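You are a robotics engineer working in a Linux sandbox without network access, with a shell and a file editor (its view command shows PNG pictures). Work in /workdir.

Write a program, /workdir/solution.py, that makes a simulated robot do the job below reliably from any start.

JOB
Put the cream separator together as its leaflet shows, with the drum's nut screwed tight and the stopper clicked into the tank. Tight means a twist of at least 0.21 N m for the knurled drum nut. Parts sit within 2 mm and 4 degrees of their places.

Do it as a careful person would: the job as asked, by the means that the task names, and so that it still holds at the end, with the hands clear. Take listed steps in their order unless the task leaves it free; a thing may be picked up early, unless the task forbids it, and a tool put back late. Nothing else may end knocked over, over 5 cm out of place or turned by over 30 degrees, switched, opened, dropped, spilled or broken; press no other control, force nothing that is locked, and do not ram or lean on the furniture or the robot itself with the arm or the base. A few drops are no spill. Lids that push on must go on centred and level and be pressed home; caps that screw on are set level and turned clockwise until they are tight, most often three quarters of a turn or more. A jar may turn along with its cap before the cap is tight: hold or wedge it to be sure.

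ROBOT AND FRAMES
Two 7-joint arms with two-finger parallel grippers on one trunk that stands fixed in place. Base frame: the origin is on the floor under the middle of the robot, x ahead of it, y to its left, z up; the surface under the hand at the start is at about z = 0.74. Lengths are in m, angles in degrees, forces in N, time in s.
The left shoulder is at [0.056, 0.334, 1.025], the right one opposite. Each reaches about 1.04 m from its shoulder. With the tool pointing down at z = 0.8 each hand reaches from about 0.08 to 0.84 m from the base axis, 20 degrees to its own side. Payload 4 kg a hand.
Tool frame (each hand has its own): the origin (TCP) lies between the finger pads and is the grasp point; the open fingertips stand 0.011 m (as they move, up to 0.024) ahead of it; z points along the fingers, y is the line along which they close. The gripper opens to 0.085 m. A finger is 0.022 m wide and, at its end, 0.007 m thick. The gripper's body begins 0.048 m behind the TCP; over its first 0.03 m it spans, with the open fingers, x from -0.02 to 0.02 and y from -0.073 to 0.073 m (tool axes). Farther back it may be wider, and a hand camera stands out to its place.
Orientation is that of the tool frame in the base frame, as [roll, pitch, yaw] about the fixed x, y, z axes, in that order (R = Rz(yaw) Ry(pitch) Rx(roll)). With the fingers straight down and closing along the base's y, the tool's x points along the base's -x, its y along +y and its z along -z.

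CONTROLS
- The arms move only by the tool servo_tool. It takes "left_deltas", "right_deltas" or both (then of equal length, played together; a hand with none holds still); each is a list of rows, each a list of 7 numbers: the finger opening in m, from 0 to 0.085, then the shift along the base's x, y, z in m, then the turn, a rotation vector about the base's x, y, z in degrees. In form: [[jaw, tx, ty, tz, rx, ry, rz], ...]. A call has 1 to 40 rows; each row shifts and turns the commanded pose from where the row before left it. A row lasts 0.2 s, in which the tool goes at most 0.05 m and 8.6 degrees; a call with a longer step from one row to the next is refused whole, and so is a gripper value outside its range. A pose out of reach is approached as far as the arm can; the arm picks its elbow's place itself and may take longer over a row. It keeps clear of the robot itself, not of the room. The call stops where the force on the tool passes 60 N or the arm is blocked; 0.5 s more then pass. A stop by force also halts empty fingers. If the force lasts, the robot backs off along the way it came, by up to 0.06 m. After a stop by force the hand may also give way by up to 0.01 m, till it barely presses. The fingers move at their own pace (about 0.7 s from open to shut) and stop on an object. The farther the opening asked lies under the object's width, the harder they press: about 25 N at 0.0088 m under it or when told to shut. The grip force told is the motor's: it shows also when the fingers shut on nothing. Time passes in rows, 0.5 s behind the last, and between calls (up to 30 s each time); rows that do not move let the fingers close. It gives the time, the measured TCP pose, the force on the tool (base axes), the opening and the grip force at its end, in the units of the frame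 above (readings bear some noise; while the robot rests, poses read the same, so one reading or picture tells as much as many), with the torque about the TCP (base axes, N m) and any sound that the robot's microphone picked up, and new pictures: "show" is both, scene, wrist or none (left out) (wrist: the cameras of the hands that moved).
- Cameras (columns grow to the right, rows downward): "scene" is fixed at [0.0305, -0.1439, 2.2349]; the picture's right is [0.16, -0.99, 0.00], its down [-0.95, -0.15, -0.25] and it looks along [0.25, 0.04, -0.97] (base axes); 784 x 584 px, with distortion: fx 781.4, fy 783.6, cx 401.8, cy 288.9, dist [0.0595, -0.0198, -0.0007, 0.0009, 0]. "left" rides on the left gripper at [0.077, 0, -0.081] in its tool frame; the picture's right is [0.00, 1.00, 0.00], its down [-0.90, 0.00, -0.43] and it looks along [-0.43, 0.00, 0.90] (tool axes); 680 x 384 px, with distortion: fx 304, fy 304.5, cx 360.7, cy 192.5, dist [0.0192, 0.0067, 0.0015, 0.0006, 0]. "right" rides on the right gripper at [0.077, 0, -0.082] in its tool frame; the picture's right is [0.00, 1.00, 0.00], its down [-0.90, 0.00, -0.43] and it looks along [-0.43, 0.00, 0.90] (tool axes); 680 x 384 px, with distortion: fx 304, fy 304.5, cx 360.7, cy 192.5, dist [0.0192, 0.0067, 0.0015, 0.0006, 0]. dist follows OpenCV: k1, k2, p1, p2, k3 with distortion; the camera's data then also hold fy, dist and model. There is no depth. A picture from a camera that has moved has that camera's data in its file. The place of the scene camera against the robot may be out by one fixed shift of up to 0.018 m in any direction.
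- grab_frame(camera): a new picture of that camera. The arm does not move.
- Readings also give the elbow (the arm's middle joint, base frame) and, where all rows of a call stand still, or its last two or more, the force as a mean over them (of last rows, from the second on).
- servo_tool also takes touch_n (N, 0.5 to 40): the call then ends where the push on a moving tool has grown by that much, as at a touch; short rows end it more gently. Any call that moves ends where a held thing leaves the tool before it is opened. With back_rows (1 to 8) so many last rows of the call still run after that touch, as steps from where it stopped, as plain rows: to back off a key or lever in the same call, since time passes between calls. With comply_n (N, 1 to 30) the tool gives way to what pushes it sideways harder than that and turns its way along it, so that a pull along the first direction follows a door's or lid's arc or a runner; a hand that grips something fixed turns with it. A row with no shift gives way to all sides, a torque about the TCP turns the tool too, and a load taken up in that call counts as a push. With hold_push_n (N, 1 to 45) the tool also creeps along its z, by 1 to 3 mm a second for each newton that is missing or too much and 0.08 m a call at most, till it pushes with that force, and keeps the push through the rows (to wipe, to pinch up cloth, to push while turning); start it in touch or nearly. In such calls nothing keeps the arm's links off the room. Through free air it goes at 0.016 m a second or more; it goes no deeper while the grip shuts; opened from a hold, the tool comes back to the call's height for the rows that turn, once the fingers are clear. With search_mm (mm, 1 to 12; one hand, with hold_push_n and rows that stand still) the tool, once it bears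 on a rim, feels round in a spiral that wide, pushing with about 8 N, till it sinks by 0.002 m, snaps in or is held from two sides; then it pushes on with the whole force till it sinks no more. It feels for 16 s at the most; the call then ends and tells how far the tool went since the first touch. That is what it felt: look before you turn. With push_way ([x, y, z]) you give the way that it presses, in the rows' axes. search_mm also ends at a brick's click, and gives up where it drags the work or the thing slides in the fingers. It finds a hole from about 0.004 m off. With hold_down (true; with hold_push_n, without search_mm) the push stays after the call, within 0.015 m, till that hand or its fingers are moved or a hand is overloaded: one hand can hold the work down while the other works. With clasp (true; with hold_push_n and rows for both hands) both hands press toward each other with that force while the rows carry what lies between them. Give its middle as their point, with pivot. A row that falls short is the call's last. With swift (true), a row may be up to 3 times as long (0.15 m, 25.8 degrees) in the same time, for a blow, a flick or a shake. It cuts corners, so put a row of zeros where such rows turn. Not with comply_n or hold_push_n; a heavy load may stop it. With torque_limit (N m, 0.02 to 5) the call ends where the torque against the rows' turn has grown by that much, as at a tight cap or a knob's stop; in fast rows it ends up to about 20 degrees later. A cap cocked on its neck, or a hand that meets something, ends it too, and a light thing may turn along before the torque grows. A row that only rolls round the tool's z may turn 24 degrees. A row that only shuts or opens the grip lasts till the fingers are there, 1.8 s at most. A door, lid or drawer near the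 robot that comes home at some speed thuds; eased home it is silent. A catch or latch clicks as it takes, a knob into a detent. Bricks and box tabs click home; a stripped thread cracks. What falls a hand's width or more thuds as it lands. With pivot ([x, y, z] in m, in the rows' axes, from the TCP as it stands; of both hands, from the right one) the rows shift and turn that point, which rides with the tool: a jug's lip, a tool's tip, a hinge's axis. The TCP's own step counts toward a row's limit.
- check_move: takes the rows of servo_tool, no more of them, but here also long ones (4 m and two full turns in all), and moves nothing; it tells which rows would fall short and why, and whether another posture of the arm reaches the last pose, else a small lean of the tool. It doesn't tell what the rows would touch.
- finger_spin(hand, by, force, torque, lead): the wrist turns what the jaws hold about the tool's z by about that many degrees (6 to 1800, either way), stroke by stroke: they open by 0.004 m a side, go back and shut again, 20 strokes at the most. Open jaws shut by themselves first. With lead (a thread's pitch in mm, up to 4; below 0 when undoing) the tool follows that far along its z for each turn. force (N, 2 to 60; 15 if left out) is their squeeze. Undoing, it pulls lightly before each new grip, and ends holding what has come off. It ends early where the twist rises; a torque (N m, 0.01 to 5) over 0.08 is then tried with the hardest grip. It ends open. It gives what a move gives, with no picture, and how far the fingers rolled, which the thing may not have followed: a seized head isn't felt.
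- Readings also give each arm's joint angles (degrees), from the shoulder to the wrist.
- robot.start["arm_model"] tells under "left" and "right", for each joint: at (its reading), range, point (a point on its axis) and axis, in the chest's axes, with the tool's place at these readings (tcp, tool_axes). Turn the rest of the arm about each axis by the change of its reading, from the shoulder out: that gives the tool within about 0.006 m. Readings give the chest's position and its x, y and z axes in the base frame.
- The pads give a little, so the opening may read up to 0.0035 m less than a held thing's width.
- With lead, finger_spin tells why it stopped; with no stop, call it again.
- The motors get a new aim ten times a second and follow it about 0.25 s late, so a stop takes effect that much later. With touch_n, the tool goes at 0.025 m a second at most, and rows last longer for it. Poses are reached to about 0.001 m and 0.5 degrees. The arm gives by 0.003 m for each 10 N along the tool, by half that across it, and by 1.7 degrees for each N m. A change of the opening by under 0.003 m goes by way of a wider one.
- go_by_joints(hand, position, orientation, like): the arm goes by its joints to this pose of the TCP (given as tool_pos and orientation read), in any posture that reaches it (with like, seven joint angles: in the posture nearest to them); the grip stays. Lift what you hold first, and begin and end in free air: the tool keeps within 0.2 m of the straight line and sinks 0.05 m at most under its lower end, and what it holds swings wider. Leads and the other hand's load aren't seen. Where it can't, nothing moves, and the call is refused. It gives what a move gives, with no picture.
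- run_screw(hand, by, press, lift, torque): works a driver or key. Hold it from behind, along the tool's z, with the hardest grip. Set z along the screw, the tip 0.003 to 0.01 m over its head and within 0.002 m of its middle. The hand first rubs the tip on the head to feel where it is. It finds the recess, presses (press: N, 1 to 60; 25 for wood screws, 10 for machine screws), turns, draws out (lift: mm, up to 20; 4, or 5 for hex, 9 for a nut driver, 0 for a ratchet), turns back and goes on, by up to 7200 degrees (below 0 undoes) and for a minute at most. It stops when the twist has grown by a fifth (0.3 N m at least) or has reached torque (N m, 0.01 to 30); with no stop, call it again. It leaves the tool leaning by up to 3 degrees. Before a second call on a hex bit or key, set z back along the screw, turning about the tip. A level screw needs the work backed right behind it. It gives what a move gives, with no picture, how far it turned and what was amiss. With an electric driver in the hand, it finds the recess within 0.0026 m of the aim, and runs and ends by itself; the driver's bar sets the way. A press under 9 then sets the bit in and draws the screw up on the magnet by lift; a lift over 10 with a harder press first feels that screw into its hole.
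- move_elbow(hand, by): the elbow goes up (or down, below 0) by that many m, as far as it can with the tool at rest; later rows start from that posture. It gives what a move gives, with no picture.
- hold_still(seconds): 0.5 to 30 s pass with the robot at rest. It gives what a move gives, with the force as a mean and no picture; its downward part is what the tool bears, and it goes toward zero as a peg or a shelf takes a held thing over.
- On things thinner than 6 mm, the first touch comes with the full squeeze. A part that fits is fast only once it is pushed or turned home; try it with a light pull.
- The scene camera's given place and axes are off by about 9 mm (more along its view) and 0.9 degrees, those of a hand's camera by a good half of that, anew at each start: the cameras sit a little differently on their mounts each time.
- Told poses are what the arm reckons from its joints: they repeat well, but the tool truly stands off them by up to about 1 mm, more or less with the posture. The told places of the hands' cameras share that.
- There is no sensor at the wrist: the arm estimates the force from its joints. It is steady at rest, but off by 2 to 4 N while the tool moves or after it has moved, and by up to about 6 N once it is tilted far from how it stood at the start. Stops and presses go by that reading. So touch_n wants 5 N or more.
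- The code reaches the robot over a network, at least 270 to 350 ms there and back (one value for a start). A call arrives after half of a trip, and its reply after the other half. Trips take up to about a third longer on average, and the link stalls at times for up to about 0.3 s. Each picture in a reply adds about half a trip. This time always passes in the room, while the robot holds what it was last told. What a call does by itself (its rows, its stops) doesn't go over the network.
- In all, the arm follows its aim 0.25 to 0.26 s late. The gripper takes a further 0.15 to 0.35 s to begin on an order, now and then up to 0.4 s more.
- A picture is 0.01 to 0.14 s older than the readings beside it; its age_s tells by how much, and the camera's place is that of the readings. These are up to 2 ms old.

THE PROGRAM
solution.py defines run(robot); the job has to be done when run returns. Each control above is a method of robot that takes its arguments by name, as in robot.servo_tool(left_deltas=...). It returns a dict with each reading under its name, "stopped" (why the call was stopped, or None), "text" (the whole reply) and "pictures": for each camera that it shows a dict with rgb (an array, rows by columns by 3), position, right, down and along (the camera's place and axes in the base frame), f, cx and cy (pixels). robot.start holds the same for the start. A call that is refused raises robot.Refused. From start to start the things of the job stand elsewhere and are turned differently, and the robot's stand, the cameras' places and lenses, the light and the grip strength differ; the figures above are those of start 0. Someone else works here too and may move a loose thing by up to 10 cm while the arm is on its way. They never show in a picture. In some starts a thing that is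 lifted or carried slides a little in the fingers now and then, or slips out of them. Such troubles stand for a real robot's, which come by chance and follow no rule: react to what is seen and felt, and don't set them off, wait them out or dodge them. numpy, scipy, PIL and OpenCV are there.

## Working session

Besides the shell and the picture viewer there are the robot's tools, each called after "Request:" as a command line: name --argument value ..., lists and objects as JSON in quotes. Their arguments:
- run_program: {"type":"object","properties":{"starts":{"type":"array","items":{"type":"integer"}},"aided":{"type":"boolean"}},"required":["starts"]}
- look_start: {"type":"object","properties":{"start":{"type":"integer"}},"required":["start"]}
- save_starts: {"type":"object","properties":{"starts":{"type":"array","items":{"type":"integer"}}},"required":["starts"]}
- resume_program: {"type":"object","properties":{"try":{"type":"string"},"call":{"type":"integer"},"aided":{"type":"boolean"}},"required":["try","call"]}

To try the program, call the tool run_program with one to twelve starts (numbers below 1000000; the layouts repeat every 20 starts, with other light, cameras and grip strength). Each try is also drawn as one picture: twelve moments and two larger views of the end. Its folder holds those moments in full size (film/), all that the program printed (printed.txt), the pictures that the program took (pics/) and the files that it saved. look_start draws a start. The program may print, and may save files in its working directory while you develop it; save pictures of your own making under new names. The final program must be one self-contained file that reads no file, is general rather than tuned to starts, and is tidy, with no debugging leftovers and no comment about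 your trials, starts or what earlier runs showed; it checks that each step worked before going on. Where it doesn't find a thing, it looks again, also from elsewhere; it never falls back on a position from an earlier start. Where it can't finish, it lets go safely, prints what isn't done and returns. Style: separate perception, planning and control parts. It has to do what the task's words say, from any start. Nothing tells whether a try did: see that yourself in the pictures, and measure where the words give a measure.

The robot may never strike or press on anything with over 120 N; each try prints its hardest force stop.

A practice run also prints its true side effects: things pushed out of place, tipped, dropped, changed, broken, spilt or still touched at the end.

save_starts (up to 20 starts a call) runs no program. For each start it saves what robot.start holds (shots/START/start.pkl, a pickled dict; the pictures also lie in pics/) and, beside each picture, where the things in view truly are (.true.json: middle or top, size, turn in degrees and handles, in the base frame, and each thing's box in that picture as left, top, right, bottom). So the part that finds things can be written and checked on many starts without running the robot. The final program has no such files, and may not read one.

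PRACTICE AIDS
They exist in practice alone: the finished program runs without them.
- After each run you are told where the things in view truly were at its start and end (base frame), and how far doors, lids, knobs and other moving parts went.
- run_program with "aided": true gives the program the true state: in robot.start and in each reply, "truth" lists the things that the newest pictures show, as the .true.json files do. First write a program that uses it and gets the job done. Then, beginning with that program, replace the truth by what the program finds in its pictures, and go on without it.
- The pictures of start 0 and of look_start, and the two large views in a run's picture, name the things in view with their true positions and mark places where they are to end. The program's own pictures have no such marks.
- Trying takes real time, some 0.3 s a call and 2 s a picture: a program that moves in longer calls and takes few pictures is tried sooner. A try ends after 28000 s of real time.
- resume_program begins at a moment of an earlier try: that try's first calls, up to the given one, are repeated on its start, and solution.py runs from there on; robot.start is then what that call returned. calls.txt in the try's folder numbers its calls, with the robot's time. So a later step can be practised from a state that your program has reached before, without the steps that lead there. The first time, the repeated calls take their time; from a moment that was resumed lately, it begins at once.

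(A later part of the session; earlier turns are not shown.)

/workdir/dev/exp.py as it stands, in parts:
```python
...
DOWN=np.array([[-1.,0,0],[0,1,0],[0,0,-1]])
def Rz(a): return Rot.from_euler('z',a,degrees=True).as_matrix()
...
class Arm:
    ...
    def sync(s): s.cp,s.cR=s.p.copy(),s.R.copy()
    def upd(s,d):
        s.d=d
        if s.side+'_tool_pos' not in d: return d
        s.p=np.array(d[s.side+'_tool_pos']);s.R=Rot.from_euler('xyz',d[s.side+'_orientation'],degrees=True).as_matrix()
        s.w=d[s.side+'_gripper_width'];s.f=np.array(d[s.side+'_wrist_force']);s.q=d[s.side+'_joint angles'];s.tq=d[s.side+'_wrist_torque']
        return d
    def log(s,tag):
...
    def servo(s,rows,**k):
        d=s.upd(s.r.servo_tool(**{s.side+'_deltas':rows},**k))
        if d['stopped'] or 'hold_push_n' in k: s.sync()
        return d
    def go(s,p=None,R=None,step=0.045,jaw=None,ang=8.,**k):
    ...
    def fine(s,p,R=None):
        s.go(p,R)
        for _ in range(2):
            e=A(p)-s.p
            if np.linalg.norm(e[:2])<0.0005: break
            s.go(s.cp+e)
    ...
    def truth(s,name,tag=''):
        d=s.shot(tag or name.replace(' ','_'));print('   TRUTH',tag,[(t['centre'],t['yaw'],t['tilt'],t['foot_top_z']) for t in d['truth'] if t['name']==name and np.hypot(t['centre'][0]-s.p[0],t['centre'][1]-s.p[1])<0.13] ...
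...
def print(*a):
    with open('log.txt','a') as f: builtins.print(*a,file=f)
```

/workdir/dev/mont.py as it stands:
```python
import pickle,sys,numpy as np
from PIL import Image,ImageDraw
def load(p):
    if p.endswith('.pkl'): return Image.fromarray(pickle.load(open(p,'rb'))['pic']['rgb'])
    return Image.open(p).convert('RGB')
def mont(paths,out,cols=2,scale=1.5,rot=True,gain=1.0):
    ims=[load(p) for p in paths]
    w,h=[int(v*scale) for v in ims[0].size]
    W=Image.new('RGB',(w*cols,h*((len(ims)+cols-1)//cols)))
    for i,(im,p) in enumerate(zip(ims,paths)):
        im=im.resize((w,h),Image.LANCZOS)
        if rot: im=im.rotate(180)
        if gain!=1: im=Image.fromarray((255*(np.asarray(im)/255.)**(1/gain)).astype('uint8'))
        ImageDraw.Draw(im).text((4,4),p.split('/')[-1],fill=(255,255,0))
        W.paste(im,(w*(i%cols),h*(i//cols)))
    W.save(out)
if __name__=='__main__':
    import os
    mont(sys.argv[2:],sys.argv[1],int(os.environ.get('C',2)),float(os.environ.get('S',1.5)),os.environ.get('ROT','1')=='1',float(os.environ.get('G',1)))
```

View /workdir/v/a.png

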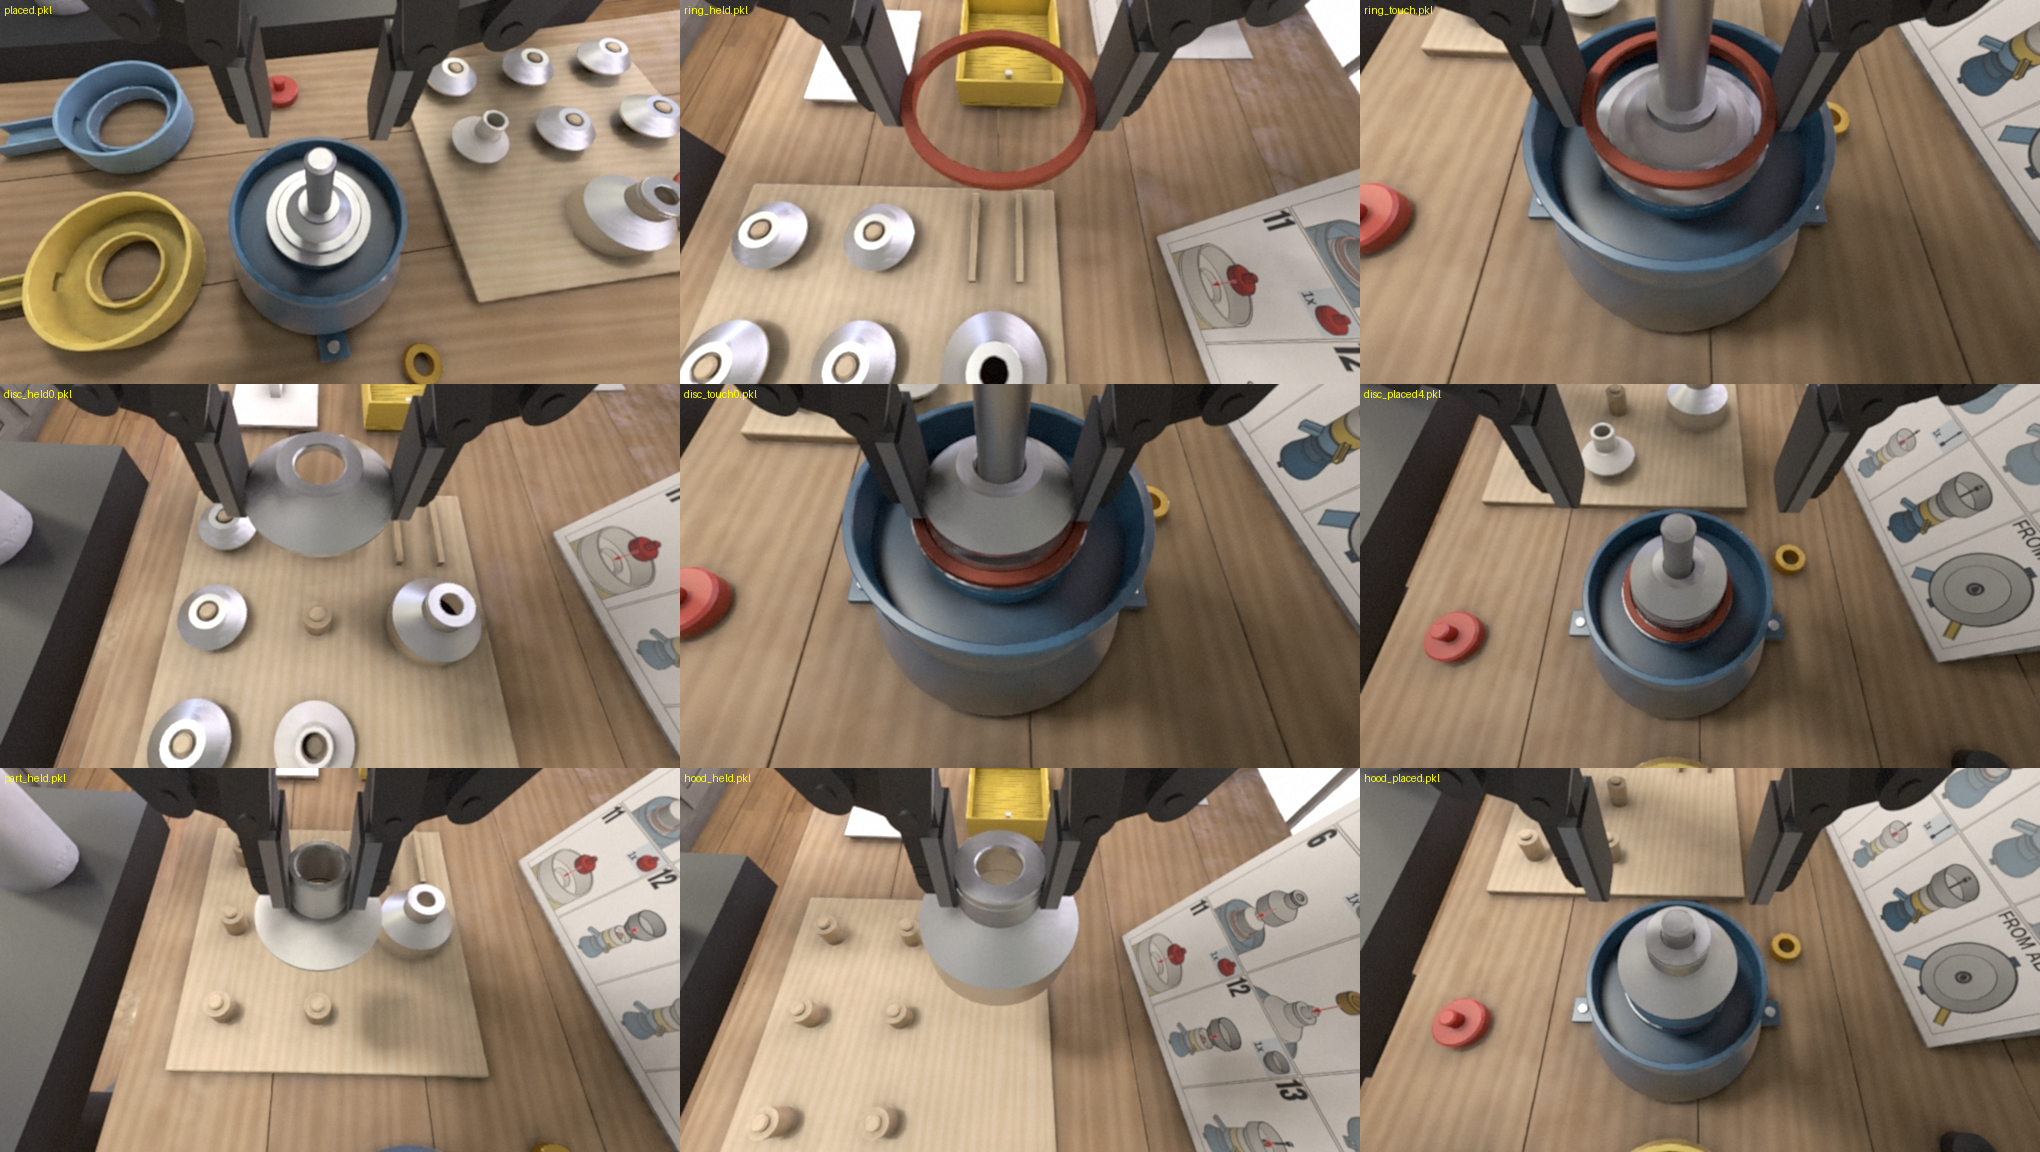

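```bash
cd /workdir
cat dev/exp.py > solution.py; cat >> solution.py <<'E'
def run(robot):
    L=Arm(robot,'left');L.jaw=0.045
    x,y=0.595,0.029
    Rn=Rz(212)@DOWN
    L.go([x,y,0.95],Rn);L.go([x,y,0.80]);L.fine([x,y,0.7655]);L.go(jaw=0.0);L.log('nut grip')
    L.go([x,y,0.95]);L.truth('knurled drum nut','nut_held');L.go(H+Z*0.95,Rz(150)@DOWN);L.fine(H+Z*0.935);L.truth('knurled drum nut','nut_over')
    L.go(H+Z*0.90,step=0.002,touch_n=6);L.log('nut touch');L.truth('knurled drum nut','nut_touch')
    for i in range(3):
        L.servo([[0,0,0,0,0,0,-8]]*6,hold_push_n=4,torque_limit=0.3);L.log('turn');L.truth('knurled drum nut','nut_turn%d'%i)
    for i in range(4):
        d=L.upd(robot.finger_spin(hand='left',by=360,force=15,torque=0.3,lead=2.0));L.sync();L.log('spin');L.jaw=L.w;L.truth('knurled drum nut','nut_spin%d'%i)
        print({k:v for k,v in d.items() if not k.startswith(('left','right','chest','text','truth','pic'))})
E
```

```text
(no output)
```

Request:
resume_program --try "runs/008_start0" --call 132 --aided true

```text
start 0: the program ran to its end; ended at 403 s after 27 calls; force stops 0; side effects: none; picture: runs/009_start0/film.png
truly, at the start (base frame, m): drum base middle [0.546, 0.146, 0.793], turned 11.0 degrees; red sealing ring middle [0.504, 0.342, 0.761], turned -90.0 degrees; cone disc middle [0.314, 0.337, 0.771], turned -90.0 degrees; cone disc middle [0.314, 0.242, 0.771], turned -90.0 degrees; cone disc middle [0.314, 0.147, 0.771], turned -90.0 degrees; cone disc middle [0.404, 0.337, 0.771], turned -90.0 degrees; cone disc middle [0.404, 0.242, 0.771], turned -90.0 degrees; white parting disc middle [0.404, 0.147, 0.781], turned -90.0 degrees; drum hood middle [0.504, 0.242, 0.777], turned -90.0 degrees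; blue skim milk spout middle [0.317, -0.255, 0.761], turned -88.0 degrees; yellow cream spout middle [0.484, -0.242, 0.762], turned -88.0 degrees; white float chamber middle [0.431, -0.442, 0.761], turned 99.0 degrees; red float middle [0.289, -0.055, 0.754], turned 82.0 degrees; milk tank middle [0.715, -0.403, 0.79], turned -92.0 degrees; knurled drum nut middle [0.595, 0.029, 0.746], turned 179.0 degrees; tank stopper middle [0.712, -0.15, 0.798], turned -111.0 degrees
truly, at the end (base frame, m): drum base middle [0.484, -0.04, 0.859], turned 83.0 degrees; drum hood middle [0.483, -0.04, 0.862], turned -99.0 degrees; blue skim milk spout middle [0.317, -0.255, 0.761], turned -88.0 degrees; yellow cream spout middle [0.484, -0.242, 0.762], turned -88.0 degrees; white float chamber middle [0.431, -0.442, 0.761], turned 99.0 degrees; red float middle [0.289, -0.055, 0.754], turned 82.0 degrees; milk tank middle [0.715, -0.403, 0.79], turned -92.0 degrees; knurled drum nut middle [0.484, -0.04, 0.9], turned -30.0 degrees; tank stopper middle [0.712, -0.15, 0.798], turned -111.0 degrees; drying board middle [0.414, 0.242, 0.76], turned -90.0 degrees; separator leaflet middle [0.777, 0.153, 0.873], turned -82.0 degrees
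```

```bash
cd /workdir; D=$(ls -d runs/*|tail -1); echo $D; cat $D/log.txt; tail -22 $D/calls.txt|tr '\n' ';'; C=3 S=1 G=1.3 python3 dev/mont.py v/a.png $D/nut_{held,touch,spin3}.pkl
```

```text
runs/009_start0
nut grip 243.0 [595.1  28.8 765.2] w 28.5 24.6 f [-1.  -0.8 -0.5] [0.13, -0.19, 0.05]  []
   TRUTH nut_held [([0.594, 0.028, 0.931], 176.0, 0, [0.925, 0.938])]
   TRUTH nut_over [([0.483, -0.04, 0.917], 115.0, 0, [0.91, 0.923])]
nut touch 253.7 [483.6 -39.9 924.9] w 28.5 24.7 f [-1.3 -3.   0.6] [0.32, -0.22, 0.27] stopped in row 9 (left hand): the force on the tool changed by as much as was asked; the c []
   TRUTH nut_touch [([0.484, -0.04, 0.906], 115.0, 0, [0.9, 0.913])]
turn 257.3 [483.5 -40.  924.7] w 28.5 24.5 f [-1.5 -1.3  3.3] [0.09, 0.07, 0.19]  []
   TRUTH nut_turn0 [([0.484, -0.04, 0.906], 66.0, 0, [0.9, 0.913])]
turn 261.1 [483.5 -40.  924.5] w 28.5 24.7 f [-2.3 -2.8  4. ] [0.27, -0.12, 0.13]  []
   TRUTH nut_turn1 [([0.484, -0.04, 0.906], 18.0, 0, [0.899, 0.912])]
turn 265.4 [483.3 -39.8 924.4] w 28.5 25.3 f [-1.  -0.7  3.1] [0.14, 0.23, 0.22]  []
   TRUTH nut_turn2 [([0.484, -0.04, 0.906], -30.0, 0, [0.899, 0.912])]
spin 299.0 [484.1 -40.2 923.4] w 44.1 0.1 f [-0.2 -3.1  2.4] [0.31, 0.02, 0.12]  ['fingers rolled: 360.0', 'strokes: 3']
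   TRUTH nut_spin0 [([0.484, -0.04, 0.904], -30.0, 0, [0.898, 0.911])]
{'stopped': None, 't': 299.0, 'fingers rolled': 360.0, 'strokes': 3}
spin 333.0 [484.5 -39.3 922.5] w 44.1 0.1 f [-0.2  0.1  1.7] [-0.34, 0.08, 0.11]  ['fingers rolled: 360.0', 'strokes: 3']
   TRUTH nut_spin1 [([0.484, -0.04, 0.903], -30.0, 0, [0.896, 0.909])]
{'stopped': None, 't': 333.0, 'fingers rolled': 360.0, 'strokes': 3}
spin 367.3 [483.3 -39.4 921.3] w 44.1 0.1 f [-1.1 -0.5  0.6] [-0.11, -0.15, 0.18]  ['fingers rolled: 360.0', 'strokes: 3']
   TRUTH nut_spin2 [([0.484, -0.04, 0.901], -30.0, 0, [0.895, 0.908])]
{'stopped': None, 't': 367.3, 'fingers rolled': 360.0, 'strokes': 3}
spin 401.8 [482.9 -39.  920.3] w 44.1 0.1 f [-1.3 -1.1  0.5] [0.19, -0.08, 0.08]  ['fingers rolled: 360.0', 'strokes: 3']
   TRUTH nut_spin3 [([0.484, -0.04, 0.9], -30.0, 0, [0.893, 0.906])]
{'stopped': None, 't': 401.8, 'fingers rolled': 360.0, 'strokes': 3}
138 243.0 s servo_tool;139 244.8 s servo_tool;140 245.9 s servo_tool;141 248.6 s servo_tool;142 249.7 s servo_tool;143 250.8 s servo_tool;144 253.7 s servo_tool;145 254.9 s servo_tool;146 257.3 s servo_tool;147 258.3 s servo_tool;148 261.1 s servo_tool;149 262.1 s servo_tool;150 265.4 s servo_tool;151 266.5 s servo_tool;152 299.0 s finger_spin;153 300.1 s servo_tool;154 333.0 s finger_spin;155 334.1 s servo_tool;156 367.3 s finger_spin;157 368.5 s servo_tool;158 401.8 s finger_spin;159 402.9 s servo_tool;
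```

View /workdir/v/a.png

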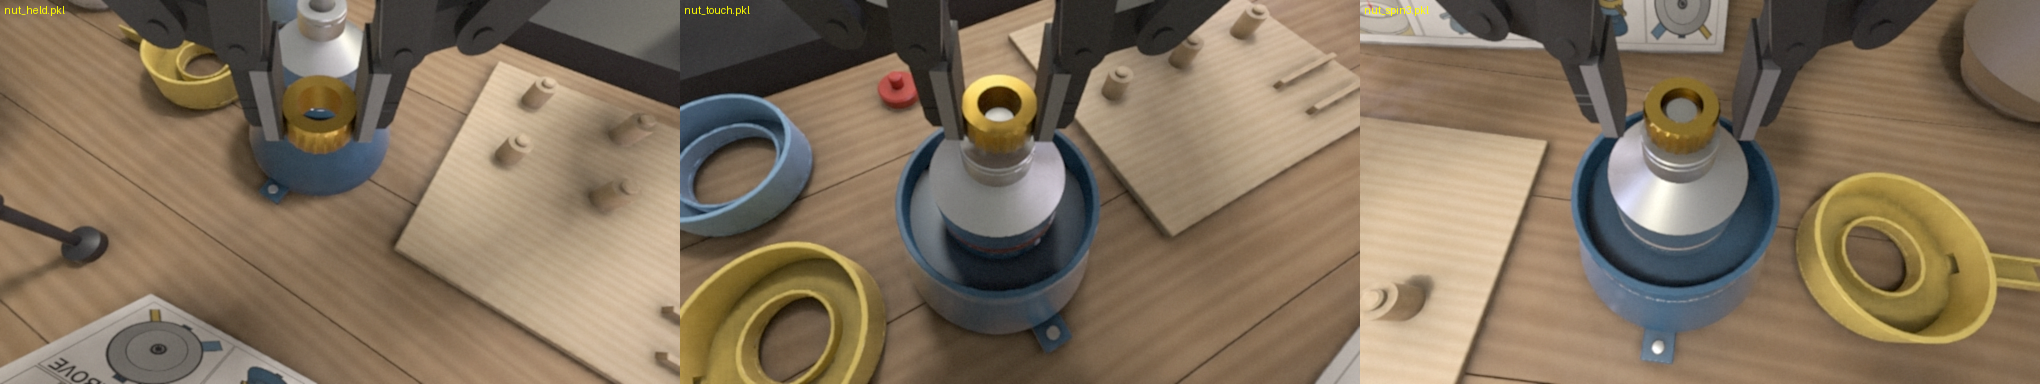

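```bash
cd /workdir && ls -la . dev runs && cat dev/exp.py && cat dev/kin.py
```

```text
.:
total 44
drwxr-xr-x  8 agent agent 4096 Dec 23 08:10 .
drwxr-xr-x 22 root  root  4096 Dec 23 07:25 ..
drwxr-xr-x  2 agent agent 4096 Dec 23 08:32 dev
drwxr-xr-x  2 agent agent 4096 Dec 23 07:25 pics
drwxr-xr-x 10 agent agent 4096 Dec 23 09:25 runs
drwxr-xr-x 22 agent agent 4096 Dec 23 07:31 shots
-rw-r--r--  1 agent agent 6784 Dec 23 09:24 solution.py
drwxr-xr-x  3 agent agent 4096 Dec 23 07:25 start0
drwxr-xr-x  2 agent agent 4096 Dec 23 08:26 v

dev:
total 72
drwxr-xr-x 2 agent agent 4096 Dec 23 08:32 .
drwxr-xr-x 8 agent agent 4096 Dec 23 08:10 ..
-rw-r--r-- 1 agent agent 2040 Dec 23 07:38 base.py
-rw-r--r-- 1 agent agent 5913 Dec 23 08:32 exp.py
-rw-r--r-- 1 agent agent 1375 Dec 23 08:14 g1.py
-rw-r--r-- 1 agent agent 1808 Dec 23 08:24 g2.py
-rw-r--r-- 1 agent agent 3218 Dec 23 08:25 g3.py
-rw-r--r-- 1 agent agent 2417 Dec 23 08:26 g4.py
-rw-r--r-- 1 agent agent 1405 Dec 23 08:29 g5.py
-rw-r--r-- 1 agent agent  701 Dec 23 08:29 g6.py
-rw-r--r-- 1 agent agent 4639 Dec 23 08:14 geo.py
-rw-r--r-- 1 agent agent 2687 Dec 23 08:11 kin.py
-rw-r--r-- 1 agent agent 4740 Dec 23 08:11 lib0.py
-rw-r--r-- 1 agent agent  942 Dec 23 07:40 mont.py
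-rw-r--r-- 1 agent agent  496 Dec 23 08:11 t1.py

runs:
total 40
drwxr-xr-x 10 agent agent 4096 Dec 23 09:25 .
drwxr-xr-x  8 agent agent 4096 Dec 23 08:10 ..
drwxr-xr-x  3 agent agent 4096 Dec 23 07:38 002_start5
drwxr-xr-x  4 agent agent 4096 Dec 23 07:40 003_start0
drwxr-xr-x  4 agent agent 4096 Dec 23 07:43 004_start0
drwxr-xr-x  4 agent agent 4096 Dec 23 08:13 005_start0
drwxr-xr-x  4 agent agent 4096 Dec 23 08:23 006_start0
drwxr-xr-x  4 agent agent 4096 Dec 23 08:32 007_start0
drwxr-xr-x  4 agent agent 4096 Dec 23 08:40 008_start0
drwxr-xr-x  4 agent agent 4096 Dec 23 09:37 009_start0
import numpy as np, pickle, time
from scipy.spatial.transform import Rotation
Rot=Rotation
np.set_printoptions(precision=1,suppress=True,linewidth=150)
DOWN=np.array([[-1.,0,0],[0,1,0],[0,0,-1]])
def Rz(a): return Rot.from_euler('z',a,degrees=True).as_matrix()
def Ry(a): return Rot.from_euler('y',a,degrees=True).as_matrix()
def Rx(a): return Rot.from_euler('x',a,degrees=True).as_matrix()
CAM_P=np.array([0.077,0,-0.081]); 
CAM_R=np.array([[0,1,0],[-0.902,0,-0.432],[-0.432,0,0.902]]).T
Z=np.array([0,0,1.])
A=np.array
START0=None
class Arm:
    def __init__(s,robot,side):
        s.r=robot;s.side=side;s.upd(robot.start);s.sync();s.jaw=0.085 if s.w>0.08 else 0.0
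        s.K=Kinematics(pickle.load(open('/workdir/shots/0/start.pkl','rb')) if 'arm_model' not in robot.start else robot.start,side)
    def sync(s): s.cp,s.cR=s.p.copy(),s.R.copy()
    def upd(s,d):
        s.d=d
        if s.side+'_tool_pos' not in d: return d
        s.p=np.array(d[s.side+'_tool_pos']);s.R=Rot.from_euler('xyz',d[s.side+'_orientation'],degrees=True).as_matrix()
        s.w=d[s.side+'_gripper_width'];s.f=np.array(d[s.side+'_wrist_force']);s.q=d[s.side+'_joint angles'];s.tq=d[s.side+'_wrist_torque']
        return d
    def log(s,tag):
        extra=[l for l in s.d['text'].split('\n') if not l.startswith(('t:','left_','right_','chest','left joints','right joints','stopped'))]
        print(tag,s.d['t'],s.p*1000,'w',round(s.w*1000,1),s.d[s.side+'_grasp_force'],'f',s.f,s.tq,(s.d['stopped'] or '')[:90],extra)
    def servo(s,rows,**k):
        d=s.upd(s.r.servo_tool(**{s.side+'_deltas':rows},**k))
        if d['stopped'] or 'hold_push_n' in k: s.sync()
        return d
    def go(s,p=None,R=None,step=0.045,jaw=None,ang=8.,**k):
        if jaw is not None: s.jaw=jaw
        p=s.cp if p is None else A(p,float);R=s.cR if R is None else R
        dp=p-s.cp;rv=Rot.from_matrix(R@s.cR.T).as_rotvec(degrees=True)
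        n=int(max(1,np.ceil(np.linalg.norm(dp)/step),np.ceil(np.linalg.norm(rv)/ang)))
        s.cp,s.cR=p.copy(),R.copy()
        rows=[[float(s.jaw),*map(float,dp/n),*map(float,rv/n)]]*n
        while rows:
            d=s.servo(rows[:40],**k);rows=rows[40:]
            if d['stopped']: break
        return d
    def fine(s,p,R=None):
        s.go(p,R)
        for _ in range(2):
            e=A(p)-s.p
            if np.linalg.norm(e[:2])<0.0005: break
            s.go(s.cp+e)
    def gj(s,p,Rm):
        q,m=s.K.inverse(A(p),Rm)
        s.upd(s.r.go_by_joints(hand=s.side,position=list(map(float,p)),orientation=Rot.from_matrix(Rm).as_euler('xyz',degrees=True).tolist(),like=q[0].tolist()))
        s.cp,s.cR=A(p,float),Rm.copy()
    def shot(s,name):
        d=s.servo([[s.jaw,0,0,0,0,0,0]],show='wrist');pic=d['pictures'][s.side]
        pickle.dump(dict(pic=pic,p=s.p,R=s.R,w=s.w,truth=d.get('truth')),open(name+'.pkl','wb'))
        return d
    def truth(s,name,tag=''):
        d=s.shot(tag or name.replace(' ','_'));print('   TRUTH',tag,[(t['centre'],t['yaw'],t['tilt'],t['foot_top_z']) for t in d['truth'] if t['name']==name and np.hypot(t['centre'][0]-s.p[0],t['centre'][1]-s.p[1])<0.13])
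H=A([0.4838,-0.0400,0])
def rotvec_matrix(v):
    """Rotation matrices (..., 3, 3) of rotation vectors (..., 3) in radians."""
    v = np.asarray(v, float)
    return Rotation.from_rotvec(v.reshape(-1, 3)).as_matrix().reshape(v.shape[:-1] + (3, 3))


class Kinematics:
    def __init__(self, start, side):
        model = start["arm_model"][side]
        chest, axes = np.array(start["chest position"]), np.array(start["chest axes"])
        self.zero = np.array(model["at"])
        self.low, self.high = np.array(model["range"]).T
        self.points = chest + np.array(model["point"]) @ axes
        self.axes = np.array(model["axis"]) @ axes
        self.axes /= np.linalg.norm(self.axes, axis=1)[:, None]
        self.tcp = chest + np.array(model["tcp"]) @ axes
        self.tool = Rotation.from_matrix((np.array(model["tool_axes"]) @ axes).T).as_matrix()
        self.sign = np.sign(self.axes[0, 2])

    def forward(self, q):
        q = np.atleast_2d(q)
        turns = rotvec_matrix(np.radians(q - self.zero)[:, :, None] * self.axes)
        R, t = np.tile(np.eye(3), (len(q), 1, 1)), np.zeros((len(q), 3))
        points, axes = [], []
        for j in range(7):
            points.append(R @ self.points[j] + t)
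            axes.append(R @ self.axes[j])
            R = R @ turns[:, j]
            t = points[-1] - R @ self.points[j]
        return R @ self.tcp + t, R @ self.tool, np.stack(points, 1), np.stack(axes, 1)

    def inverse(self, p, R, swivel=0.0):
        p, R = np.atleast_2d(p), np.reshape(R, (-1, 3, 3))
        reach = p - 0.309 * R[:, :, 2] - self.points[1]
        q = np.tile([0.0, 30.0, swivel, 80.0, 0.0, 70.0, 0.0], (len(p), 1))
        q[:, 0] = self.sign * np.degrees(np.arctan2(reach[:, 1], reach[:, 0])) + swivel * 0.5
        x_axis = self.forward(q)[1][:, :, 0]
        q[:, 6] = self.sign * np.degrees(np.arctan2(R[:, 1, 0], R[:, 0, 0]) - np.arctan2(x_axis[:, 1], x_axis[:, 0]))
        free = [0, 1, 3, 4, 5, 6]
        for _ in range(25):
            tcp, tool, points, axes = self.forward(q)
            error = np.hstack([p - tcp, 0.3 * Rotation.from_matrix(R @ tool.transpose(0, 2, 1)).as_rotvec()])
            J = np.concatenate([np.cross(axes, tcp[:, None] - points), 0.3 * axes], 2)[:, free]
            step = np.linalg.solve(J @ J.transpose(0, 2, 1) + 1e-4 * np.eye(6), J @ error[:, :, None])[:, :, 0]
            step *= np.minimum(1, 0.4 / (np.abs(step).max(1, keepdims=True) + 1e-9))
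            q[:, free] += np.degrees(step)
            q[:, 3] = np.maximum(q[:, 3], 3.0)
        q[:, 6] = (q[:, 6] + 180) % 360 - 180
        margin = np.minimum(q - self.low, self.high - q).min(1)
        return q, np.where(np.abs(error).max(1) < 3e-4, margin, -1.0)
import builtins
def print(*a):
    with open('log.txt','a') as f: builtins.print(*a,file=f)
def rotvec_matrix(v):
    """Rotation matrices (..., 3, 3) of rotation vectors (..., 3) in radians."""
    v = np.asarray(v, float)
    return Rotation.from_rotvec(v.reshape(-1, 3)).as_matrix().reshape(v.shape[:-1] + (3, 3))


class Kinematics:
    def __init__(self, start, side):
        model = start["arm_model"][side]
        chest, axes = np.array(start["chest position"]), np.array(start["chest axes"])
        self.zero = np.array(model["at"])
        self.low, self.high = np.array(model["range"]).T
        self.points = chest + np.array(model["point"]) @ axes
        self.axes = np.array(model["axis"]) @ axes
        self.axes /= np.linalg.norm(self.axes, axis=1)[:, None]
        self.tcp = chest + np.array(model["tcp"]) @ axes
        self.tool = Rotation.from_matrix((np.array(model["tool_axes"]) @ axes).T).as_matrix()
        self.sign = np.sign(self.axes[0, 2])

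    def forward(self, q):
        q = np.atleast_2d(q)
        turns = rotvec_matrix(np.radians(q - self.zero)[:, :, None] * self.axes)
        R, t = np.tile(np.eye(3), (len(q), 1, 1)), np.zeros((len(q), 3))
        points, axes = [], []
        for j in range(7):
            points.append(R @ self.points[j] + t)
            axes.append(R @ self.axes[j])
            R = R @ turns[:, j]
            t = points[-1] - R @ self.points[j]
        return R @ self.tcp + t, R @ self.tool, np.stack(points, 1), np.stack(axes, 1)

    def inverse(self, p, R, swivel=0.0):
        p, R = np.atleast_2d(p), np.reshape(R, (-1, 3, 3))
        reach = p - 0.309 * R[:, :, 2] - self.points[1]
        q = np.tile([0.0, 30.0, swivel, 80.0, 0.0, 70.0, 0.0], (len(p), 1))
        q[:, 0] = self.sign * np.degrees(np.arctan2(reach[:, 1], reach[:, 0])) + swivel * 0.5
        x_axis = self.forward(q)[1][:, :, 0]
        q[:, 6] = self.sign * np.degrees(np.arctan2(R[:, 1, 0], R[:, 0, 0]) - np.arctan2(x_axis[:, 1], x_axis[:, 0]))
        free = [0, 1, 3, 4, 5, 6]
        for _ in range(25):
            tcp, tool, points, axes = self.forward(q)
            error = np.hstack([p - tcp, 0.3 * Rotation.from_matrix(R @ tool.transpose(0, 2, 1)).as_rotvec()])
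            J = np.concatenate([np.cross(axes, tcp[:, None] - points), 0.3 * axes], 2)[:, free]
            step = np.linalg.solve(J @ J.transpose(0, 2, 1) + 1e-4 * np.eye(6), J @ error[:, :, None])[:, :, 0]
            step *= np.minimum(1, 0.4 / (np.abs(step).max(1, keepdims=True) + 1e-9))
            q[:, free] += np.degrees(step)
            q[:, 3] = np.maximum(q[:, 3], 3.0)
        q[:, 6] = (q[:, 6] + 180) % 360 - 180
        margin = np.minimum(q - self.low, self.high - q).min(1)
        return q, np.where(np.abs(error).max(1) < 3e-4, margin, -1.0)
```

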